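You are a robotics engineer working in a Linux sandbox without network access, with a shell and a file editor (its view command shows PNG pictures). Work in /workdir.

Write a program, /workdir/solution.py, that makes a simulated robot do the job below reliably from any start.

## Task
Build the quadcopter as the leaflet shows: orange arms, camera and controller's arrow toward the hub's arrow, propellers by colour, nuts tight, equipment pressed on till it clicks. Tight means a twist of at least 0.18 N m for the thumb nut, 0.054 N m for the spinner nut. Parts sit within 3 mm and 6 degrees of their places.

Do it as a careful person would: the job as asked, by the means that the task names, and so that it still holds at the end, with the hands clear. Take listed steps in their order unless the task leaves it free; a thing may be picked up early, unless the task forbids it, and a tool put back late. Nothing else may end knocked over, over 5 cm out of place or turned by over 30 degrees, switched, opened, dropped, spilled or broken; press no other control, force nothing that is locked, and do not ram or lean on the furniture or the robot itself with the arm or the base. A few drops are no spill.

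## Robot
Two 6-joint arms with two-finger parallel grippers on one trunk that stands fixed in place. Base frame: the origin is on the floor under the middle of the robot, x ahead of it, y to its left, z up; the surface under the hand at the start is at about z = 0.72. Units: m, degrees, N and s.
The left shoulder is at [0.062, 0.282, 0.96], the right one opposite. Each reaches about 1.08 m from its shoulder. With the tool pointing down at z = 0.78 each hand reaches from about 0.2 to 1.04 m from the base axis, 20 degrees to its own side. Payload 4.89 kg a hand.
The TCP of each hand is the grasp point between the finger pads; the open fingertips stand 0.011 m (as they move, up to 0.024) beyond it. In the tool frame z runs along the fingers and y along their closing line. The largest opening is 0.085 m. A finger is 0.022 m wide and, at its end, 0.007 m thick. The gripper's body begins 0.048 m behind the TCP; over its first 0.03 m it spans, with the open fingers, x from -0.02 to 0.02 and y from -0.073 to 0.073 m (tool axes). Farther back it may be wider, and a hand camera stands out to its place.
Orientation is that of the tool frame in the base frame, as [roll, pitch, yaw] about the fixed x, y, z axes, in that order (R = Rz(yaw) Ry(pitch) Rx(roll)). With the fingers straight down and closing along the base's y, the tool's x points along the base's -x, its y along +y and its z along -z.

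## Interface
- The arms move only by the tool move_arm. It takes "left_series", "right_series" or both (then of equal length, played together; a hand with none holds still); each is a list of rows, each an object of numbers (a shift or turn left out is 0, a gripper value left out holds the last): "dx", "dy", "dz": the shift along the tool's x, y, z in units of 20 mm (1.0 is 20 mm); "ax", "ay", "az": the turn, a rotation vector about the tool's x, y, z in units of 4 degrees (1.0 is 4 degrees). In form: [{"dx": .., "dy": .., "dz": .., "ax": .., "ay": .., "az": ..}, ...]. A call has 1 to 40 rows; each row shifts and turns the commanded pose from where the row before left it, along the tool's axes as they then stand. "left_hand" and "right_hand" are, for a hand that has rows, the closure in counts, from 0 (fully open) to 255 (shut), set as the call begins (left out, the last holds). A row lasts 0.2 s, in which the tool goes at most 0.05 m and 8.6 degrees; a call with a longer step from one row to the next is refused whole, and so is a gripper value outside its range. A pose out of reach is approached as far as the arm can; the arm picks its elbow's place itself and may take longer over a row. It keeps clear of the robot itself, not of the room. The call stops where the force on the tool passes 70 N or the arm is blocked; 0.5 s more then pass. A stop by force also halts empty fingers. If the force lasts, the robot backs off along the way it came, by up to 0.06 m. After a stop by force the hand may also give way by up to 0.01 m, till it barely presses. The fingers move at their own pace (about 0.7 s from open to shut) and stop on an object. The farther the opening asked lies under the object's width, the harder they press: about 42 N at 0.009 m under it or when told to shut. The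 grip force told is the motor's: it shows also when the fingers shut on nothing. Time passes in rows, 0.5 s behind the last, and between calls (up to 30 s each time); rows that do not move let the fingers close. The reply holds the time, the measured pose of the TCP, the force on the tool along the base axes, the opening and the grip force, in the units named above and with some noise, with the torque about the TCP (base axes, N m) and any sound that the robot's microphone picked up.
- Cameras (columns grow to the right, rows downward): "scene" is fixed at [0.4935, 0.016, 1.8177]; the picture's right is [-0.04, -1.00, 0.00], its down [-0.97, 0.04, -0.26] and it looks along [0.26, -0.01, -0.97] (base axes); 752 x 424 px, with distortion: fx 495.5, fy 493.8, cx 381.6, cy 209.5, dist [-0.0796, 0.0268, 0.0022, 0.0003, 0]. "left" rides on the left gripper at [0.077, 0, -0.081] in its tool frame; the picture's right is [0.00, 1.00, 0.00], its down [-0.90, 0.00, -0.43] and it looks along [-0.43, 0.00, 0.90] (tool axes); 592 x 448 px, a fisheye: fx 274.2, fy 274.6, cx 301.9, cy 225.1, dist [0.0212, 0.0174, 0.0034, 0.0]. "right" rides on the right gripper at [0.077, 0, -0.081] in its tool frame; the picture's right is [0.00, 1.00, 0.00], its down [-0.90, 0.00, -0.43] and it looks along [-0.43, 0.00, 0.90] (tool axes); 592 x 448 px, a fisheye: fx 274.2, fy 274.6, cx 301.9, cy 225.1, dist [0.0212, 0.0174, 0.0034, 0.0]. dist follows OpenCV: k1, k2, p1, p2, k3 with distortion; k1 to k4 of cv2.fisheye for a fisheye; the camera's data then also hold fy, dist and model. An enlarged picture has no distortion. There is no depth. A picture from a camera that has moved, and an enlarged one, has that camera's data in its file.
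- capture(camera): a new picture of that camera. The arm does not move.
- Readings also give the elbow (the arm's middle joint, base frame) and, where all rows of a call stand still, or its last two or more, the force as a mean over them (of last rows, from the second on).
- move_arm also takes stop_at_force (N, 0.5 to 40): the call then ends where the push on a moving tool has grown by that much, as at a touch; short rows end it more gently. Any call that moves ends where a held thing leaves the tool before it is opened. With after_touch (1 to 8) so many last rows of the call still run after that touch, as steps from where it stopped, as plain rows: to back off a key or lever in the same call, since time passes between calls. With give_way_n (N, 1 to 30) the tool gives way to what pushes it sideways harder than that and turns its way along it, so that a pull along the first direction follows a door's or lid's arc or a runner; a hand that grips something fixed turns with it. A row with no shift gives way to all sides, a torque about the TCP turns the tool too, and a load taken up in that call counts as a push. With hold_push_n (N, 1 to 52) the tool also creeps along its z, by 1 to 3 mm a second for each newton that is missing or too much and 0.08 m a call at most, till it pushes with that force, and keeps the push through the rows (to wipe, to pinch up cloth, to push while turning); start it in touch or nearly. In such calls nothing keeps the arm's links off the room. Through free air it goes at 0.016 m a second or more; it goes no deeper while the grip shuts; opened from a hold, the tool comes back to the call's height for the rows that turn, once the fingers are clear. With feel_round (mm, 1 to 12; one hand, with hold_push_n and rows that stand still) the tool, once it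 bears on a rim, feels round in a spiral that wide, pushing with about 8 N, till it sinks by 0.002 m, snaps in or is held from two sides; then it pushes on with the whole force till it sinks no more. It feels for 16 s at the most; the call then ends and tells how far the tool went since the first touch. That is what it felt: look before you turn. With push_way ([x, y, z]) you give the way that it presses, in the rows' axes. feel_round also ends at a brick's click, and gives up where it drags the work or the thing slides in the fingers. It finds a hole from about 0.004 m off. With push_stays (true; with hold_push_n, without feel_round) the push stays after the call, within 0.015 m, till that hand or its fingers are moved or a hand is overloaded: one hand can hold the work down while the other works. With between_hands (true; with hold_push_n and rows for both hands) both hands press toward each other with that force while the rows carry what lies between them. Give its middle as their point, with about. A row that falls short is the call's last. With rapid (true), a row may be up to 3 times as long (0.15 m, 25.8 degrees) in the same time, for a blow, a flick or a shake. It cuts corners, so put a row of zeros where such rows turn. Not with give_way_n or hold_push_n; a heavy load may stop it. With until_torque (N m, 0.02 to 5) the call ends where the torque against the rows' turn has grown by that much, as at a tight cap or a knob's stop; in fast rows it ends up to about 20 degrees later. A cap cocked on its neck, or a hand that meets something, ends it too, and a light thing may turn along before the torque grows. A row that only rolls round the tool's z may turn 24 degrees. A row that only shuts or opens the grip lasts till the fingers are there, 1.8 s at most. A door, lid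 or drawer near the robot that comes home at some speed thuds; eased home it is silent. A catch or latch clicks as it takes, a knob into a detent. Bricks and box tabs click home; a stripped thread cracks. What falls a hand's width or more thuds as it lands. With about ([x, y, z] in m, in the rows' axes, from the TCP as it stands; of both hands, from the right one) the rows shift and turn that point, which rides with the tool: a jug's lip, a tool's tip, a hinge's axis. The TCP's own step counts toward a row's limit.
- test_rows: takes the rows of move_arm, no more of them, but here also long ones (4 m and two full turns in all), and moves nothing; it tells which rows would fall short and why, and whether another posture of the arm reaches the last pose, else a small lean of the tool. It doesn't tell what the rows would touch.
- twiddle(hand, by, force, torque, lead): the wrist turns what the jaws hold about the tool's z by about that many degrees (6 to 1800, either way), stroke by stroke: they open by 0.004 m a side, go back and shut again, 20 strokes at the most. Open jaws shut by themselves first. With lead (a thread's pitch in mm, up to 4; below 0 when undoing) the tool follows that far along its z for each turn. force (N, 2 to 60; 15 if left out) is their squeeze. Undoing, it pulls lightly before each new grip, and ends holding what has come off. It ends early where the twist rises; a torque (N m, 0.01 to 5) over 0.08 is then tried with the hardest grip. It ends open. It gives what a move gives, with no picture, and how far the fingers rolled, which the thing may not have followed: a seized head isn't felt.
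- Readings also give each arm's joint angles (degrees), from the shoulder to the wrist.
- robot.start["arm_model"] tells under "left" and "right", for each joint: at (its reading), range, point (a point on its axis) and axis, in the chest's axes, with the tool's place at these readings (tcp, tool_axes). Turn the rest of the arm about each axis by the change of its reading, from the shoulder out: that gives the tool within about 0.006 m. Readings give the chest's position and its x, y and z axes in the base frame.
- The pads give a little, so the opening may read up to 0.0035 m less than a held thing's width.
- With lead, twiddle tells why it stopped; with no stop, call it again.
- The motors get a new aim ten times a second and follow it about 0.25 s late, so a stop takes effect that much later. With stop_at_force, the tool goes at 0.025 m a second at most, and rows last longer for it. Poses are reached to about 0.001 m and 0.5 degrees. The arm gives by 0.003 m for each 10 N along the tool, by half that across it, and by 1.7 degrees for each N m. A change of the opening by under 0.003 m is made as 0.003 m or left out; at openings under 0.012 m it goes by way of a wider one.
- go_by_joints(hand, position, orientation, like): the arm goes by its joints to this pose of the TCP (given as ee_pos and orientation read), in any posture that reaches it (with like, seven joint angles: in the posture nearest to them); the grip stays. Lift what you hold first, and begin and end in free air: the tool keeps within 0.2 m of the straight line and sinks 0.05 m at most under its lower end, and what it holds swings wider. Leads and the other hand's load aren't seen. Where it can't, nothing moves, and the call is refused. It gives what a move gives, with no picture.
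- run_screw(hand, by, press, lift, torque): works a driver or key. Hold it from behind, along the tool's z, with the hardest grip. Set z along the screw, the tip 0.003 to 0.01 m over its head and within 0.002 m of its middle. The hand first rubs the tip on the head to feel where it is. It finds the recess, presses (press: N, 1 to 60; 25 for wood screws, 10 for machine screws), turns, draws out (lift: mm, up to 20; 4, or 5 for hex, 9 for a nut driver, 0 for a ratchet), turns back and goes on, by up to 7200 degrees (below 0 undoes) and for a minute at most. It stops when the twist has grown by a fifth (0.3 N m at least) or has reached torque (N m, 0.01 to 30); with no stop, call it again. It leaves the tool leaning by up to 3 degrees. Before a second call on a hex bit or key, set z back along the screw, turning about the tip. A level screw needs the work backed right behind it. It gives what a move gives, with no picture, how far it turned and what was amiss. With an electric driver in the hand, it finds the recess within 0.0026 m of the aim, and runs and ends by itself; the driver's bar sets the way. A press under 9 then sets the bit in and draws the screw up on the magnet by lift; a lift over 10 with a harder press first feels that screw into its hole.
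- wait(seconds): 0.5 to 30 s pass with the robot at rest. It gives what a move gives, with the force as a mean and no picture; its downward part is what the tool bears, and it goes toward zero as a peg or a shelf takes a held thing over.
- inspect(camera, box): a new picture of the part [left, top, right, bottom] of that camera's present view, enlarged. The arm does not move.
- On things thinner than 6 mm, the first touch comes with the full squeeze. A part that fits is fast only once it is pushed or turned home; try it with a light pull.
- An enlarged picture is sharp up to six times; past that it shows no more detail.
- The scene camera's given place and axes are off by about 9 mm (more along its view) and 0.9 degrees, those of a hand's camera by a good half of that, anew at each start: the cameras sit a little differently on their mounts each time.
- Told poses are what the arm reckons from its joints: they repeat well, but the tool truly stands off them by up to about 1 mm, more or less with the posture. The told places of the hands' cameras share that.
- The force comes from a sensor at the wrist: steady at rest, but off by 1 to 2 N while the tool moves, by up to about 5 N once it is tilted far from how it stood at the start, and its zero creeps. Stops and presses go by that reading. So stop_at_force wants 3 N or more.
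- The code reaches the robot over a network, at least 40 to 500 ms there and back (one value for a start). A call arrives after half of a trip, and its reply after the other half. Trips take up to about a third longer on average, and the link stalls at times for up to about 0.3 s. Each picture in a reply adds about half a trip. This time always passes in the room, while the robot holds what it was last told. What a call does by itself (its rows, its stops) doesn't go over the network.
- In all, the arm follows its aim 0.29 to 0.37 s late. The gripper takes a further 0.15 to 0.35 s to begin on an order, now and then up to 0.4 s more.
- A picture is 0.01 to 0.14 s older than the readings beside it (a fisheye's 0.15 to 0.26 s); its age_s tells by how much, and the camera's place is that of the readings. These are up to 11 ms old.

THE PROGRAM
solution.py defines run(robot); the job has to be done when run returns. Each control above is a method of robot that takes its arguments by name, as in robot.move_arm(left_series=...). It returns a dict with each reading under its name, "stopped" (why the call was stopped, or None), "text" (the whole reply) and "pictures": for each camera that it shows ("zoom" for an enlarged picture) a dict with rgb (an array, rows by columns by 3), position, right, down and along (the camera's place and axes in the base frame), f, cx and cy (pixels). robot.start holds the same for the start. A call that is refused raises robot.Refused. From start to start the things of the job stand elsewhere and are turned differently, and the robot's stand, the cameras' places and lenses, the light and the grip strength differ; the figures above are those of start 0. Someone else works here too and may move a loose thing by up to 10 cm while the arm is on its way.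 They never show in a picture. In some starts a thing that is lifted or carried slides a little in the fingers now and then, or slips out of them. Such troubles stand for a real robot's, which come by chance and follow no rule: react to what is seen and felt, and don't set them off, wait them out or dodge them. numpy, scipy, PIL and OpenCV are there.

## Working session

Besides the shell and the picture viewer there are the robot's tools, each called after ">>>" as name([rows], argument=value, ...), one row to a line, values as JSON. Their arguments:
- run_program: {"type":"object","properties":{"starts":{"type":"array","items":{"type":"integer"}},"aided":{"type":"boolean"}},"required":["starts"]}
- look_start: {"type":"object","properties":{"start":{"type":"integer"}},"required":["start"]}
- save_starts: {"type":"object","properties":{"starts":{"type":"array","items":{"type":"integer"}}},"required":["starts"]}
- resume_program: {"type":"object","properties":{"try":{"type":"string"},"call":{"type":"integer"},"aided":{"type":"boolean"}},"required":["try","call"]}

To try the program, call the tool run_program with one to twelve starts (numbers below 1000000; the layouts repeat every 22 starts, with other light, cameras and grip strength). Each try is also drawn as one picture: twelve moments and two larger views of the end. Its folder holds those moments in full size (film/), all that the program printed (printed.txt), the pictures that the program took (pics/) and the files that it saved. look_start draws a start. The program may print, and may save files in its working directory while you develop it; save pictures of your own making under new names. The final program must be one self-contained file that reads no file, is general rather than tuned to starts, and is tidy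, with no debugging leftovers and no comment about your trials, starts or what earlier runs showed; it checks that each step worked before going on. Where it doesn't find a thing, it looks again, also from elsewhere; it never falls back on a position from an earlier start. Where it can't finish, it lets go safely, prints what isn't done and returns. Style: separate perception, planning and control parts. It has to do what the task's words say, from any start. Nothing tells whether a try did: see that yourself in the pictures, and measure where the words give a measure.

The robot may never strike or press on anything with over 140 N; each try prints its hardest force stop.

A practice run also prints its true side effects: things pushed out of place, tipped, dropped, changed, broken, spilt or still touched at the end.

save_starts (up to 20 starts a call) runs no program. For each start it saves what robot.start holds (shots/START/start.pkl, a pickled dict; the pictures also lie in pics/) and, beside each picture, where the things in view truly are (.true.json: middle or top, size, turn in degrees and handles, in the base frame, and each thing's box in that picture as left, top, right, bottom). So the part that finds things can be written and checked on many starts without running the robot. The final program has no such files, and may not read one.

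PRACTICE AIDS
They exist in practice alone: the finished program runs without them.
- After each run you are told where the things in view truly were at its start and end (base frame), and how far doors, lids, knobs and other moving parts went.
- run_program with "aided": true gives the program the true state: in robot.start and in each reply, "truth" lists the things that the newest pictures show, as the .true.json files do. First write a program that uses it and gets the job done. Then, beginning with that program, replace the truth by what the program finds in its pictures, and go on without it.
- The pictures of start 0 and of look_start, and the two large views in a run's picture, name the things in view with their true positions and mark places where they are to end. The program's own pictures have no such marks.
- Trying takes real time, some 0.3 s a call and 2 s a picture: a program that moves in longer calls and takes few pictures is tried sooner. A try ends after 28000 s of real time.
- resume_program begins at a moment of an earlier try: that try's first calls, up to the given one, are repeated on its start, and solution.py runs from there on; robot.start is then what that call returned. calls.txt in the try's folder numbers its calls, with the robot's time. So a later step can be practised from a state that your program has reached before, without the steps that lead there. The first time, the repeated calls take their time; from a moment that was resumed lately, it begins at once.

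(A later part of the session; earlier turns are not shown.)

```bash
cd /workdir; cat src/a_geometry.py src/b_parts.py
```

```text
"""Builds the small quadcopter of the leaflet with two arms.

The file has four parts: the parts' shapes, perception (pictures to poses), planning (grasps,
free places, arm postures) and control (motions and the building steps).  Lengths are in metres
and angles in degrees; only the shapes are written in millimetres.  A pose is a 4 x 4 matrix.
"""
import dataclasses
import functools
import itertools

import cv2
import numpy as np
from scipy import ndimage
from scipy.optimize import least_squares
from scipy.spatial import ConvexHull, cKDTree
from scipy.spatial.transform import Rotation

MM = 0.001
X, Y, Z = np.eye(3)


# ======================================================================================
# Geometry
# ======================================================================================

def pose(rotation=np.eye(3), place=(0.0, 0.0, 0.0)):
    T = np.eye(4)
    T[:3, :3], T[:3, 3] = rotation, place
    return T


def shift(*by):
    return pose(place=by[0] if len(by) == 1 else by)


def turn(axis, degrees=1.0):
    return pose(cv2.Rodrigues(np.radians(degrees) * np.asarray(axis, float))[0])


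def inverse(T):
    return pose(T[:3, :3].T, -T[:3, :3].T @ T[:3, 3])


def carry(T, points):
    return np.asarray(points) @ T[:3, :3].T + T[:3, 3]


def unit(v):
    return v / np.maximum(np.linalg.norm(v, axis=-1, keepdims=True), 1e-12)


def length(v):
    return float(np.linalg.norm(v))


def rotation_vector(T):
    return Rotation.from_matrix(T[:3, :3]).as_rotvec(degrees=True)


def angle_between(a, b):
    return float(np.degrees(np.arccos(np.clip(unit(a) @ unit(b), -1, 1))))


def bearing(v):
    return float(np.degrees(np.arctan2(v[1], v[0])))


def wrap(degrees, period=360.0):
    return (degrees + period / 2) % period - period / 2


def about(point, T):
    """The motion T, with its turn taken about a point."""
    return shift(point) @ T @ shift(-np.asarray(point))


def nudge(step):
    """A small motion from a shift and a rotation vector in radians."""
    return pose(cv2.Rodrigues(np.asarray(step[3:6], float))[0], step[:3])


def swing(a, b):
    """The least turn that takes direction a to direction b."""
    axis = np.cross(a, b)
    if length(axis) < 1e-9:
        axis = np.cross(a, X if abs(unit(a)[0]) < 0.9 else Y)
    return turn(unit(axis), angle_between(a, b))


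def between(A, B, share):
    T = A @ turn(rotation_vector(inverse(A) @ B), share)
    T[:3, 3] = A[:3, 3] + share * (B[:3, 3] - A[:3, 3])
    return T


# ======================================================================================
# Shapes: every part is a union of convex, coloured solids
# ======================================================================================

COLOURS = dict(table=(133, 175, 175), dark=(70, 70, 76), black=(25, 25, 28), steel=(175, 178, 182),
               grey=(200, 200, 205), white=(245, 245, 245), orange=(250, 130, 50),
               yellow=(240, 215, 45), brass=(190, 165, 40), red=(215, 45, 45),
               blue=(35, 95, 205), purple=(120, 60, 185), green=(60, 160, 80), wood=(230, 185, 115))
COLOUR = {name: i for i, name in enumerate(COLOURS)}


class Solid:
    def __init__(self, points, colour):
        self.points, self.colour = np.asarray(points, float), colour
        hull = ConvexHull(self.points)
        corners = self.points[hull.simplices] - self.points[0]
        self.volume = hull.volume
        self.centroid = self.points[0] + np.average(corners.sum(1) / 4, 0, abs(np.linalg.det(corners)))
        self.planes = hull.equations[np.unique(hull.equations.round(6), axis=0, return_index=True)[1]]
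        self.middle = (self.points.min(0) + self.points.max(0)) / 2
        self.radius = np.linalg.norm(self.points - self.middle, axis=1).max()
        facet, corner = np.nonzero(hull.neighbors > np.arange(len(hull.neighbors))[:, None])
        ends = np.stack([hull.simplices[facet, (corner + k) % 3] for k in (1, 2)], 1)
        sides = hull.equations[np.stack([facet, hull.neighbors[facet, corner]], 1), :3]
        bent = (sides[:, 0] * sides[:, 1]).sum(1) < 0.99999
        self.ends, self.sides = ends[bent], sides[bent]

    def moved(self, T):
        return Solid(carry(T, self.points), self.colour)


def prism(outline, low, high, colour):
    return Solid([(x * MM, y * MM, z * MM) for z in (low, high) for x, y in outline], colour)


def mirrored(half):
    return list(half) + [(x, -y) for x, y in half if y]


def block(x0, x1, y0, y1, low, high, colour):
    return prism([(x0, y0), (x1, y0), (x1, y1), (x0, y1)], low, high, colour)


def stack(levels, colour, x=0.0):
    """A solid through rectangles (half length, half width, height)."""
    return Solid([((x + i * a) * MM, j * b * MM, z * MM) for a, b, z in levels
                  for i in (-1, 1) for j in (-1, 1)], colour)


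def lathe(profile, colour, x=0.0, y=0.0, facets=None):
    """A solid of revolution through (radius, height) pairs."""
    facets = facets or (16 if profile[0][0] < 4.5 else 28)
    a = np.arange(facets) * 2 * np.pi / facets
    grow = 1 + 3.3 / facets ** 2
    return Solid(np.vstack([np.stack([x + grow * r * np.cos(a), y + grow * r * np.sin(a), z + 0 * a], 1)
                            for r, z in profile]) * MM, colour)


def hole(radius, top, x=0.0, y=0.0):
    return lathe([(radius, top - 0.2), (radius, top + 0.03)], 'black', x, y)


class Shape:
    def __init__(self, solids):
        self.solids = solids
        self.points = np.vstack([s.points for s in solids])
        first = np.cumsum([0] + [len(s.points) for s in solids])
        self.ends = np.vstack([s.ends + k for s, k in zip(solids, first)])
        self.sides = np.vstack([s.sides for s in solids])
        self.sharp = (self.sides[:, 0] * self.sides[:, 1]).sum(1) < 0.8
        self.middles = np.array([s.middle for s in solids])
        self.radii = np.array([s.radius for s in solids])
        self.middle = (self.points.min(0) + self.points.max(0)) / 2
        self.radius = np.linalg.norm(self.points - self.middle, axis=1).max()

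    def wire(self):
        """Points along all edges, at most one in each 2 mm cube."""
        a, b = self.points[self.ends[:, 0]], self.points[self.ends[:, 1]]
        points = np.vstack([np.linspace(p, q, 2 + int(length(q - p) / (2 * MM))) for p, q in zip(a, b)])
        return points[np.unique(np.floor(points / (2 * MM)), axis=0, return_index=True)[1]]

    def from_above(self, T, spacing):
        """The top surface of the placed shape on a grid: points and their colours."""
        placed = carry(T, self.points)
        low, high = np.floor(placed.min(0) / spacing), np.ceil(placed.max(0) / spacing)
        cells = np.mgrid[low[0]:high[0] + 1, low[1]:high[1] + 1, :1].reshape(3, -1).T * spacing
        cells[:, 2] = placed[:, 2].mean()
        eye = carry(T, self.middle) + 100 * Z
        rays = unit(cells - eye)
        far, colour, _, _ = cast([(self, T)], eye, rays)
        hit = np.isfinite(far)
        return eye + rays[hit] * far[hit, None], colour[hit]

    def cast(self, origin, rays):
        """Distance, colour and normal of the first surface that each unit ray meets."""
        far, colour, normal = np.full(len(rays), np.inf), np.zeros(len(rays), int), np.zeros((len(rays), 3))
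        to = self.middles - origin
        near = (to * to).sum(1) - (rays @ to.T) ** 2 < self.radii ** 2
        for k in np.nonzero(near.any(0))[0]:
            solid, which = self.solids[k], np.nonzero(near[:, k])[0]
            slope = rays[which] @ solid.planes[:, :3].T
            t = -(solid.planes[:, :3] @ origin + solid.planes[:, 3]) / np.where(slope == 0, 1e-12, slope)
            entry = np.where(slope < 0, t, -np.inf)
            face, t_in = entry.argmax(1), entry.max(1)
            hit = (t_in < np.where(slope >= 0, t, np.inf).min(1)) & (t_in > 0) & (t_in < far[which])
            which = which[hit]
            far[which], colour[which], normal[which] = t_in[hit], COLOUR[solid.colour], solid.planes[face[hit], :3]
        return far, colour, normal


def cast(bodies, origin, rays):
    """Casts rays at placed shapes; also tells which of them each ray meets (-1: none)."""
    n = len(rays)
    far, colour, normal, owner = np.full(n, np.inf), np.zeros(n, int), np.zeros((n, 3)), np.full(n, -1)
    for k, (shape, T) in enumerate(bodies):
        local, ways = carry(inverse(T), origin), rays @ T[:3, :3]
        to = shape.middle - local
        which = np.nonzero(to @ to - (ways @ to) ** 2 < shape.radius ** 2)[0]
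        if len(which):
            t, c, m = shape.cast(local, ways[which])
            hit = t < far[which]
            which = which[hit]
            far[which], colour[which], normal[which], owner[which] = t[hit], c[hit], m[hit] @ T[:3, :3].T, k
    return far, colour, normal, owner


def hub_shape():
    corners = [(i * a, j * b) for a, b in ((55.43, 22.96), (22.96, 55.43)) for i in (-1, 1) for j in (-1, 1)]
    solids = [prism(corners, 15, 19, 'dark'), prism(mirrored([(33.9, 11.2), (52.2, 0)]), 18.9, 19.2, 'orange'),
              lathe([(2.92, 19), (2.92, 35.4), (1.85, 38)], 'brass', 0, 36), lathe([(30, 0), (30, 15)], 'black'),
              lathe([(2.9, 19), (2.9, 30.2)], 'black'), lathe([(2.9, 30.2), (2.9, 45.5), (2, 47)], 'steel')]
    for r, i, j in itertools.product((28, 46), (-0.7071, 0.7071), (-0.7071, 0.7071)):
        solids += [lathe([(2.46, 19), (2.46, 26.1), (1.31, 28.2)], 'black', i * r, j * r),
                   lathe([(1.31, 28), (1.31, 28.23)], 'steel', i * r, j * r)]
    return Shape(solids)


def arm_shape(colour):
    rings = [(7, 0, 4.2, 'black'), (14, 19, 29, colour), (12.9, 29, 31.8, 'steel'), (12.9, 31.8, 41.9, 'black'),
             (12.9, 41.9, 47.4, 'steel'), (8, 47.4, 50.1, 'steel')]
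    return Shape([prism(mirrored([(-10, 7), (-8, 9), (97, 9)]), 19, 29, colour), hole(2.82, 29), hole(2.82, 29, 18),
                  lathe([(6.6, 4.2), (8.7, 19)], colour, 97), hole(11.1, 47.4, 97),
                  lathe([(2.5, 50.1), (2.5, 69.5), (1.47, 71)], 'steel', 97)]
                 + [lathe([(r, low), (r, high)], c, 97) for r, low, high, c in rings]
                 + [block(39, 85, y - 1, y + 1, 29, 29.8, c) for y, c in ((2, 'yellow'), (0, 'black'), (-2, 'red'))])


def deck_shape():
    solids = [prism(mirrored([(98, 18), (92, 24), (-88, 24), (-112, 12)]), 0, 4.1, 'grey'),
              prism(mirrored([(48, 24), (22, 48), (-22, 48), (-48, 24)]), 0, 4.1, 'grey'),
              hole(3.25, 4.1), hole(3.25, 4.1, 0, 36), lathe([(2.9, 4.1), (2.9, 14), (1.8, 16)], 'dark', -98)]
    for x, a, b, wall in ((44, 14.6, 14.6, 4), (81, 9.6, 11.6, 3), (-52.5, 28.6, 15.6, 3)):
        for s in (-1, 1):
            solids += [block(x - a - wall, x + a + wall, s * b, s * (b + wall), 4.1, 7.1, 'dark'),
                       block(x + s * a, x + s * (a + wall), -b, b, 4.1, 7.1, 'dark')]
    return Shape(solids)


def thumb_nut_shape():
    return Shape([lathe([(13, 0), (13, 12), (12.2, 12.8)], 'brass'), hole(3.28, 12.8)])


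def camera_shape():
    lens = lathe([(6.9, 9), (6.9, 19), (6.2, 19.8)], 'black').moved(shift(0, 0, 13 * MM) @ turn(Y, 90))
    return Shape([stack([(9, 11, 0), (9, 11, 20.7), (8, 10, 21.8)], 'red'), lens])


def battery_shape():
    return Shape([stack([(28, 15, 0), (28, 15, 20.7), (27, 14, 21.6)], 'yellow'),
                  stack([(7.3, 15.2, 14), (7.3, 15.2, 21.8)], 'dark')])


def controller_shape():
    return Shape([stack([(14, 14, 0), (14, 14, 13.6), (13.07, 13.07, 14.6)], 'purple'),
                  prism(mirrored([(1.95, 6.1), (11.2, 0)]), 14.5, 14.85, 'white')])


def canopy_shape():
    return Shape([stack([(42.6, 21.9, 0), (42.6, 21.9, 20.6), (34, 13, 27.8)], 'blue'),
                  stack([(27, 3.5, 27.7), (27, 3.5, 28)], 'white')])


def mast_shape():
    return Shape([lathe([(10.3, 0), (10.3, 13.75)], 'black'), lathe([(3.9, 13.75), (3.9, 39.8)], 'black'),
                  lathe([(15.5, 39.8), (15.5, 48.7), (13, 51.9)], 'white')])


def propeller_shape(colour, twist):
    solids = [lathe([(7.4, 0), (7.4, 10.9)], colour), hole(2.75, 10.9)]
    widths = ((7, 4.4), (17, 7.85), (30, 9.26), (47, 7.87), (58, 5.2), (63.5, 1.6))
    for s in (-1, 1):
        solids.append(Solid([(s * r * MM, s * j * w * MM, (z + j * w * twist) * MM)
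                             for r, w in widths for j in (-1, 1) for z in (5.3, 6.3)], colour))
    return Shape(solids)


def spinner_shape():
    return Shape([lathe([(9, 0), (9, 11), (8.4, 13.75), (7, 17.1), (3, 21.3)], 'steel'),
                  lathe([(2.7, -0.03), (2.7, 0.2)], 'black')])


LEAFLET = Shape([stack([(98, 212, 0), (3, 212, 285)], 'white', 98)])
PAD_WIDTH, PAD_LENGTH, WIDEST = 22 * MM, 37.5 * MM, 85 * MM
CAMERA_MOUNT = pose(np.array([[0, 1, 0], [-0.9028, 0, -0.4301], [-0.4301, 0, 0.9028]]).T, (0.077, 0, -0.0813))


def tip_reach(opening):
    """How far the fingertips stand beyond the TCP."""
    return MM * np.interp(opening / MM, [0, 11, 21, 32, 40, 52, 68, 85], [23.9, 24.3, 24.1, 23.4, 22.5, 20.4, 16.7, 10.9])


@functools.lru_cache(None)
def finger_shape(millimetres):
    """Both fingers and the palm at an opening, in the tool frame."""
    y, tip = millimetres / 2, tip_reach(millimetres * MM) / MM
    links = ((14, y + 1, tip - 38), (14, y + 14, tip - 36), (14, y + 31, tip - 46), (19, y + 1, tip - 50),
             (19, 13, -85), (19, max(y + 33, 56), -95))
    solids = [block(-18, 18, -30, 30, -112, -50, 'black')]
    for s in (-1, 1):
        solids += [block(-11, 11, s * y, s * (y + 7.5), tip - 37.5, tip, 'steel'),
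                   block(-7.5, 7.5, s * (y + 7), s * (y + 13), tip - 40, tip - 6, 'black'),
                   Solid([(i * a * MM, s * b * MM, z * MM) for i in (-1, 1) for a, b, z in links], 'black')]
    return Shape(solids)


def wrist_solids():
    return [lathe([(38, -180), (38, -108)], 'black', facets=8), block(-57, -30, -20, 20, -133, -94, 'black'),
            block(36, 106, -16, 16, -126, -84, 'black'), lathe([(45, -242), (45, -180)], 'black', facets=8)]
```

```bash
cd /workdir; cat src/bb_kinds.py src/c_view.py
```

```text
# ======================================================================================
# The job: kinds of parts, how each is taken, and the leaflet's steps
# ======================================================================================

TABLE = 0.72
ROUND = range(0, 360, 15)


@dataclasses.dataclass
class Pinch:
    """A line on a part that the pads close on.  The frame's z runs along it and its y across the jaws."""
    frame: np.ndarray
    half: float
    width: float
    seat_depths: tuple = ()
    flat: bool = True
    rank: float = 2.0


def pinches(width, low, high, bearings=(0, 180), x=0.0, tips=(), rank=0.0):
    """Pinches on an upright line; the hand's camera lies toward the bearing.

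    tips: the heights of the fingertips at which the part can be put on, best first.  rank: a cost for taking it there.
    """
    middle = (low + high) / 2
    return [Pinch(shift(x * MM, 0, middle * MM) @ turn(Z, b), (high - low) / 2 * MM, width * MM,
                  tuple((middle - tip) * MM for tip in tips), bearings is not ROUND, rank) for b in bearings]


def end_pinches(height, half):
    """Pinches from a part's underside to its top."""
    return [Pinch(shift(0, 0, height / 2 * MM) @ turn(Y, b) @ turn(X, 90), half * MM, height * MM) for b in (0, 180)]


@dataclasses.dataclass(eq=False)
class Kind:
    """fold: how many turns about z look alike (0: round).  hover: the gap over the seat for aiming."""
    name: str
    shape: Shape
    fold: int
    pinches: list
    hover: float
    lean: float = 0.0
    snaps: bool = False
    thread: tuple = ()
    propped: tuple = ()

    def rests(self):
        """The ways it can lie on the table, each centred on the origin; the most upright comes first."""
        solids, points = self.shape.solids, self.shape.points
        centre = np.average([s.centroid for s in solids], 0, [s.volume for s in solids])
        planes = ConvexHull(points - centre).equations
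        downs, heights = planes[:, :3], -planes[:, 3]
        stable = ((downs * heights[:, None]) @ downs.T - heights).max(1) < 1e-5
        stable &= (heights < 1.8 * heights.min() + 2 * MM) | (downs[:, 2] < -0.97)
        kept = []
        for down in downs[stable][np.argsort(heights[stable])]:
            down = down if self.fold else np.array([length(down[:2]), 0, down[2]])
            twins = [carry(turn(Z, 360 * k / max(self.fold, 1)), down) for k in range(max(self.fold, 1))]
            if all(angle_between(twin, other) > 25 for twin in twins for other in kept):
                kept.append(down)
        turns = [swing(down, -Z) for down in sorted(kept, key=lambda down: down[2])]
        return [shift(*-carry(R, self.shape.middle)[:2], -carry(R, points)[:, 2].min()) @ R for R in turns]

    def twins(self):
        return [turn(Z, a) for a in (np.arange(self.fold) * 360 / self.fold if self.fold else ROUND)]


def arm_kind(name, colour):
    beam = [pinch for rank, x in enumerate((62, 68, 52))
            for pinch in pinches(18, 19, 29, (180,), x, (14, 18, 22), rank) + pinches(18, 19, 29, (0,), x, rank=rank)]
    return Kind(name, arm_shape(colour), 1, beam + pinches(25.8, 33, 47, ROUND, 97, rank=3), 13 * MM, lean=30,
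                propped=(shift(-50.5 * MM, 0, 0),))


def deck_kind():
    tongues = [pinch for x, b, rank in ((-64, 0, 0), (64, 180, 0), (-76, 0, 1), (78, 180, 1))
               for pinch in pinches(48, 0, 4.1, (b,), x, (-1, 0.4, 1.4), rank) + pinches(48, 0, 4.1, (b + 180,), x, rank=rank)]
    on_holder = (shift(7 * MM, 0, 12 * MM),) + tuple(shift(7 * MM, 0, 11 * MM) @ turn(Y, a) for a in (-6, 6))
    return Kind('top deck', deck_shape(), 1, tongues, 22 * MM, lean=40, propped=on_holder)


def propeller_kind(colour, twist):
    return Kind(f'{colour} propeller', propeller_shape(colour, twist), 2, pinches(14.8, 0, 10.9, tips=(1.5,)), 24 * MM)


HUB = Kind('hub', hub_shape(), 1, pinches(5.8, 31, 45, ROUND, tips=(30, 34)), 10 * MM, lean=30)
ORANGE_ARM, BLACK_ARM, DECK = arm_kind('orange arm', 'orange'), arm_kind('black arm', 'dark'), deck_kind()
THUMB_NUT = Kind('thumb nut', thumb_nut_shape(), 0, pinches(25.5, 0, 12, ROUND, tips=(5,)) + end_pinches(12.8, 10),
                 16 * MM, thread=(1.0, 5.7 * MM, 0.23))
CAMERA = Kind('camera', camera_shape(), 1, pinches(22, 0, 20, tips=(6,)) + pinches(28.8, 7, 18, (90, 270), 5.4)
              + end_pinches(21.8, 8), 7 * MM, snaps=True)
BATTERY = Kind('battery', battery_shape(), 2, pinches(30, 0, 20, tips=(6,)) + pinches(56, 0, 20, (90, 270))
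               + end_pinches(21.8, 13), 7 * MM, snaps=True)
CONTROLLER = Kind('controller', controller_shape(), 1, pinches(28, 0, 13, tips=(4.5,)) + pinches(28, 0, 13, (90, 270))
                  + end_pinches(14.8, 12), 7 * MM, snaps=True)
CANOPY = Kind('canopy', canopy_shape(), 2, pinches(43.8, 0, 20, tips=(5,)), 20 * MM, snaps=True)
MAST = Kind('mast', mast_shape(), 0, pinches(31, 39.8, 48.7, ROUND, tips=(38,)) + pinches(20.6, 0, 13.7, ROUND, rank=2)
            + end_pinches(51.9, 9), 15 * MM, snaps=True)
GREEN_PROPELLER, WHITE_PROPELLER = propeller_kind('green', -0.3), propeller_kind('white', 0.3)
SPINNER = Kind('spinner nut', spinner_shape(), 0, pinches(18, 0, 11, ROUND, tips=(2,)) + end_pinches(21.3, 3),
               12 * MM, thread=(0.8, 4.85 * MM, 0.11))


@dataclasses.dataclass(eq=False)
class Step:
    """One part's place in the frame of the part that carries it; number is the leaflet's."""
    number: int
    kind: Kind
    carrier: 'Step' = None
    seat: np.ndarray = dataclasses.field(default_factory=pose)

    @property
    def on_hub(self):
        return self.carrier.on_hub @ self.seat if self.carrier else self.seat


def leaflet_steps():
    hub = Step(1, HUB)
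    arms = [Step(2, ORANGE_ARM if abs(a) < 90 else BLACK_ARM, hub, turn(Z, a) @ shift(28 * MM, 0, 0))
            for a in (45, -135, -45, 135)]
    deck = Step(3, DECK, hub, shift(0, 0, 29 * MM))
    on_deck = [Step(number, kind, deck, shift(x * MM, 0, 4.1 * MM)) for number, kind, x in (
        (4, THUMB_NUT, 0), (5, CAMERA, 81), (5, BATTERY, -52.5), (5, CONTROLLER, 44), (6, CANOPY, 23), (7, MAST, -98))]
    propellers = [Step(8, kind, arm, shift(97 * MM, 0, 51.1 * MM) @ turn(Z, 90))
                  for arm, kind in zip(arms, 2 * [GREEN_PROPELLER] + 2 * [WHITE_PROPELLER])]
    spinners = [Step(9, SPINNER, arm, shift(97 * MM, 0, 62 * MM)) for arm in arms]
    return [hub, *arms, deck, *on_deck, *propellers, *spinners]


STEPS = leaflet_steps()


# ======================================================================================
# Perception: pictures, edges and pose fitting
# ======================================================================================

def to_lab(rgb):
    """Lightness and colour, weighted so that shadows count for less than a change of colour."""
    return cv2.cvtColor(np.asarray(rgb, np.float32) / 255, cv2.COLOR_RGB2Lab) * np.float32([1, 1.6, 1.6])


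LAB = to_lab([list(COLOURS.values())])[0]


def sample(image, pixels):
    flat = np.float32(pixels).reshape(-1, 2)
    padded = np.zeros((-(-len(flat) // 1024) * 1024, 2), np.float32)
    padded[:len(flat)] = flat
    found = cv2.remap(image, padded.reshape(-1, 1024, 2), None, cv2.INTER_LINEAR, borderMode=cv2.BORDER_REPLICATE)
    return found.reshape((-1,) + image.shape[2:])[:len(flat)].reshape(pixels.shape[:-1] + image.shape[2:])


class View:
    """A picture with its lens and its camera's pose (axes: right, down, along)."""

    def __init__(self, picture, tool, mount, blockers=()):
        self.rgb = np.asarray(picture['rgb'])
        self.tool, self.camera, self.blockers = tool, tool @ mount, list(blockers)
        self.f = np.array([picture['f'], picture.get('fy', picture['f'])])
        self.centre = np.array([picture['cx'], picture['cy']])
        self.fisheye = np.asarray(picture['dist']) if picture.get('model') == 'fisheye' else None
        self.size, self.gradients = np.array(self.rgb.shape[1::-1]), {}

    def lab(self):
        return cv2.GaussianBlur(to_lab(self.rgb), (0, 0), 0.7)

    def slopes(self, blur):
        """The picture's gradients after blurring by some pixels, scaled so that a step keeps its strength."""
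        blur = max(round(blur), 1.6)
        if blur not in self.gradients:
            soft = cv2.GaussianBlur(self.lab, (0, 0), blur)
            self.gradients[blur] = [cv2.Sobel(soft, -1, 1 - k, k) * (blur / 12.8) for k in (0, 1)]
        return self.gradients[blur]

    @property
    def origin(self):
        return self.camera[:3, 3]

    @property
    def grid(self):
        return np.mgrid[:self.size[0], :self.size[1]].T

    def bend(self, angle):
        return angle * np.polyval(np.r_[self.fisheye[::-1], 1.0], angle ** 2)

    def project(self, points):
        P = carry(inverse(self.camera), points)
        if self.fisheye is None:
            return P[..., :2] / np.maximum(P[..., 2:], 1e-4) * self.f + self.centre
        r = np.maximum(np.linalg.norm(P[..., :2], axis=-1, keepdims=True), 1e-9)
        return P[..., :2] / r * self.bend(np.arctan2(r, P[..., 2:])) * self.f + self.centre

    def rays(self, pixels):
        m = (np.asarray(pixels, float) - self.centre) / self.f
        if self.fisheye is None:
            local = unit(np.concatenate([m, np.ones_like(m[..., :1])], -1))
        else:
            angles = np.linspace(0, 1.6, 400)
            a = np.interp(np.linalg.norm(m, axis=-1, keepdims=True), self.bend(angles), angles)
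            local = np.concatenate([unit(m) * np.sin(a), np.cos(a)], -1)
        return local @ self.camera[:3, :3].T

    def on_level(self, pixels, z):
        rays = self.rays(pixels)
        return self.origin + rays * (z - self.origin[2]) / np.minimum(rays[..., 2:], -1e-3)

    def inside(self, pixels, margin=3):
        ok = ((pixels >= margin) & (pixels <= self.size - 1 - margin)).all(-1)
        if self.fisheye is not None:
            ok &= np.linalg.norm((pixels - self.centre) / self.f, axis=-1) < 1.08
        return ok

    def pixel_size(self, point):
        """The length that one pixel covers at a point."""
        way = np.asarray(point) - self.origin
        across = unit(np.cross(way, self.camera[:3, 0])) * MM
        return MM / length(self.project(point + across) - self.project(point))


class Outline:
    """Points on the edges of a placed shape that a view shows, and the picture's edges near them."""

    def __init__(self, view, shape, T, others=(), spacing=4.0):
        self.view = view
        eye = carry(inverse(T), view.origin)
        a, b = shape.points[shape.ends[:, 0]], shape.points[shape.ends[:, 1]]
        facing = (shape.sides * (eye - a)[:, None]).sum(2) > 0
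        edges = np.nonzero((facing[:, 0] != facing[:, 1]) | (facing[:, 0] & shape.sharp))[0]
        spans = np.linalg.norm(view.project(carry(T, a[edges])) - view.project(carry(T, b[edges])), axis=1)
        run = np.r_[0, np.cumsum(np.minimum(spans, 900))]
        marks = np.arange(spacing / 2, run[-1], spacing)
        k = np.searchsorted(run, marks) - 1
        edge, share = edges[k], ((marks - run[k]) / (run[k + 1] - run[k]))[:, None]
        local = a[edge] * (1 - share) + b[edge] * share
        shown = view.inside(view.project(carry(T, local)), 5)
        edge, share, local = edge[shown], share[shown], local[shown]

        points = carry(T, local)
        sight = points - view.origin
        depth = np.linalg.norm(sight, axis=1)
        along = unit(b[edge] - a[edge]) @ T[:3, :3].T
        pixel = view.pixel_size(carry(T, shape.middle))
        aside = unit(np.cross(along, sight)) * pixel * 1.2
        bodies = [(shape, T)] + list(others) + view.blockers
        far, colour, normal, owner = (np.stack(np.split(m, 2)) for m in cast(
            bodies, view.origin, unit(np.vstack([sight - aside, sight + aside]))))
        far = np.minimum(far, 9.0)
        near = 7 * pixel + np.where(shape.sharp[edge], 0.3, 2.5) * MM
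        own = ((owner == 0) & (abs(far - depth) < near)).any(0)
        free = far.min(0) > depth - near
        painted = colour[0] != colour[1]
        folded = ((normal[0] * normal[1]).sum(1) < 0.8) | (abs(far[0] - far[1]) > 12 * pixel + MM)
        keep = own & free & (painted | folded)

        self.edge, self.share, self.local = edge[keep], share[keep], local[keep]
        self.pixels = view.project(points[keep])
        tangent = unit(view.project(points[keep] + along[keep] * 1e-4) - self.pixels)
        self.normal = tangent[:, ::-1] * [1, -1]
        self.normal *= np.sign(((view.project(points[keep] + aside[keep]) - self.pixels) * self.normal).sum(1))[:, None]
        self.colours, self.owners = colour[:, keep], owner[:, keep]
        self.weight = np.where(painted[keep], 1.0, 0.4)
        change = LAB[self.colours[1]] - LAB[self.colours[0]]
        self.change = unit(change)
        self.sure = np.clip(np.linalg.norm(change, axis=1) / 40, 0, 1) * (self.colours != COLOUR['steel']).all(0)
        self.found = self.strength = None

    def __len__(self):
        return len(self.local)

    def response(self, reach, step=1.0):
        """How much the picture looks like each edge, at offsets across it."""
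        offsets = np.arange(-reach - 2 * step, reach + 2.5 * step, step)
        line = self.pixels[:, None] + self.normal[:, None] * offsets[None, :, None]
        tangent = (self.normal[:, ::-1] * [1, -1])[:, None]
        profile = sum(sample(self.view.lab, line + k * tangent) for k in (-1.2, 0, 1.2)) / 3
        slope = (profile[:, 2:] - profile[:, :-2]) / (2 * step)
        size = np.linalg.norm(slope, axis=2)
        agree = (slope * self.change[:, None]).sum(2) / (size + 1e-6)
        return offsets[1:-1], size * (1 - 0.45 * self.sure[:, None] * (1 - agree)) * self.view.inside(line[:, 1:-1], 1)

    def search(self, reach):
        """Keeps the three best edges of the picture across each point."""
        offsets, r = self.response(max(reach, 2), 0.5 if reach <= 4 else 1.0)
        left, mid, right = r[:, :-2], r[:, 1:-1], r[:, 2:]
        peaks = np.where((mid > left) & (mid >= right) & (mid > 1.2), mid, 0)
        best = np.argsort(-peaks, axis=1)[:, :3]
        l, m, r = (np.take_along_axis(v, best, 1) for v in (left, mid, right))
        fine = np.clip(0.5 * (l - r) / np.minimum(l - 2 * m + r, -1e-6), -0.5, 0.5)
        self.found = offsets[1:-1][best] + fine * (offsets[1] - offsets[0])
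        peak = np.take_along_axis(peaks, best, 1)
        self.strength = peak / (peak + 4) * np.sqrt(peak / (peak[:, :1] + 1e-6))

    def across(self, T, camera=None):
        """How far each point lies across its edge from where it was sampled."""
        points = carry(T if camera is None else self.view.camera @ inverse(camera) @ T, self.local)
        return ((self.view.project(points) - self.pixels) * self.normal).sum(1)

    def match(self, at, spread):
        """The miss of each point to its likeliest picture edge, and a weight for it."""
        miss = at[:, None] - self.found
        weight = self.strength / (1 + (miss / spread) ** 2) ** 2
        best = weight.argmax(1)[:, None]
        return np.take_along_axis(miss, best, 1)[:, 0], np.take_along_axis(weight, best, 1)[:, 0] * self.weight


def settle(outlines, place, slack, spread, start, rounds=5):
    """Robust least squares for the unknowns x; place(x, k) gives outline k's pose and camera.

    slack is each unknown's spread about zero.  Gives x and its covariance.
    """
    x, n = np.array(start, float), len(slack)
    slopes = [np.stack([(o.across(*place(x + 1e-5 * e, k)) - o.across(*place(x, k))) / 1e-5 for e in np.eye(n)], 1)
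              for k, o in enumerate(outlines)]
    for r in range(rounds):
        H, g = np.diag(1 / np.square(slack)), x / np.square(slack)
        for k, (o, J) in enumerate(zip(outlines, slopes)):
            miss, weight = o.match(o.across(*place(x, k)), spread * (1.6 - 0.9 * r / (rounds - 1)))
            weight = weight / (4 * max(spread, 1.0) ** 2)
            H, g = H + J.T @ (J * weight[:, None]), g + J.T @ (weight * miss)
        x = x - np.linalg.solve(H, g)
    return x, np.linalg.inv(H)


def hunt(views, shape, T, poses, others=(), blur=0.0):
    """The pose, of many near T, at which the shape's outline lies best on the pictures' edges, and its score."""
    total, count = np.zeros(len(poses)), 8.0
    for view in views:
        pixel = view.pixel_size(carry(T, shape.middle))
        outline = Outline(view, shape, T, others, max(7.0, blur / pixel))
        if len(outline):
            pixels = view.project(outline.local @ poses[:, :3, :3].transpose(0, 2, 1) + poses[:, None, :3, 3])
            slope = sum(sample(g, pixels) * outline.normal[:, k, None] for k, g in enumerate(view.slopes(blur / pixel)))
            size = np.linalg.norm(slope, axis=2)
            size *= 1 - 0.45 * outline.sure * (1 - (slope * outline.change).sum(2) / (size + 1e-6))
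            total += (size / (size + 3) * outline.weight * view.inside(pixels, 0)).sum(1)
            count += outline.weight.sum()
    return poses[total.argmax()], total.max() / count


def refine(views, shape, T, slack, others=(), reaches=(10, 5, 3), frame=np.eye(4)):
    """Fits a pose to the pictures' edges.  slack: its spread along and about the frame's axes (m, degrees)."""
    pivot = pose(frame[:3, :3], carry(T, shape.middle))
    back, x = inverse(pivot) @ T, np.zeros(6)
    for reach in reaches:
        outlines = [Outline(view, shape, pivot @ nudge(x) @ back, others) for view in views]
        outlines = [outline for outline in outlines if len(outline)]
        for outline in outlines:
            outline.search(reach)
        x, _ = settle(outlines, lambda x, k: (pivot @ nudge(x) @ back, None),
                      np.r_[slack[:3], np.radians(slack[3:])], reach / 2.5, x)
    return pivot @ nudge(x) @ back


def agreement(views, shape, T, others=(), spread=1.2):
    """The share of the shape's outline that lies on the pictures' edges."""
    hits, total = 0.0, 0.0
    for view in views:
        outline = Outline(view, shape, T, others)
        if len(outline):
            outline.search(3)
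            hits, total = hits + outline.match(np.zeros(len(outline)), spread)[1].sum(), total + outline.weight.sum()
    return hits / (total + 3)


def shifted(T, reach, count, frame=np.eye(4), yaws=(0,), centre=None):
    """Poses on a grid round T, across the frame's z, turned about it as well."""
    grid, centre = np.linspace(-reach, reach, count), T[:3, 3] if centre is None else centre
    moves = np.array([shift(frame[:3, :3] @ [x, y, 0]) for x in grid for y in grid])
    return np.concatenate([moves @ about(centre, turn(frame[:3, 2], yaw)) @ T for yaw in yaws])


def fit_mount(views, shape, T):
    """Finds where a hand's camera truly sits, from pictures of a level shape taken from several sides.

    Gives the camera's pose on the hand, the shape's pose, and how well the two explain the pictures.
    """
    sightings = []
    for view in views:
        tries = [shift(view.camera[:3, 2] * depth * MM) @ T for depth in (-14, 0, 14)]
        tries = [hunt([view], shape, P, shifted(P, 16 * MM, 23, view.camera, (-4, 0, 4)))[0] for P in tries]
        tries = [refine([view], shape, P, (8 * MM,) * 3 + (1, 1, 3)) for P in tries]
        sightings.append(inverse(view.camera) @ max(tries, key=lambda P: agreement([view], shape, P)))
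    slack = np.r_[[10 * MM] * 3, np.radians([1, 1, 1]), 30 * MM, 30 * MM, 0.7 * MM, np.radians([0.15, 0.15, 10])]

    def misses(x):
        gaps = [inverse(T @ nudge(x[6:])) @ view.tool @ CAMERA_MOUNT @ nudge(x[:6]) @ seen
                for view, seen in zip(views, sightings)]
        return np.r_[np.ravel([np.r_[gap[:3, 3] / MM, rotation_vector(gap) * 2] for gap in gaps]), x / slack]

    x = least_squares(misses, np.zeros(12), x_scale=slack, loss='soft_l1').x
    for reach in (6, 3):
        for view in views:
            view.camera = view.tool @ CAMERA_MOUNT @ nudge(x[:6])
        outlines = [Outline(view, shape, T @ nudge(x[6:])) for view in views]
        for outline in outlines:
            outline.search(reach)
        x, _ = settle(outlines, lambda x, k: (T @ nudge(x[6:]), views[k].tool @ CAMERA_MOUNT @ nudge(x[:6])),
                      slack, reach / 2.5, x)
    return CAMERA_MOUNT @ nudge(x[:6]), T @ nudge(x[6:]), agreement(views, shape, T @ nudge(x[6:]), spread=2.0)
```

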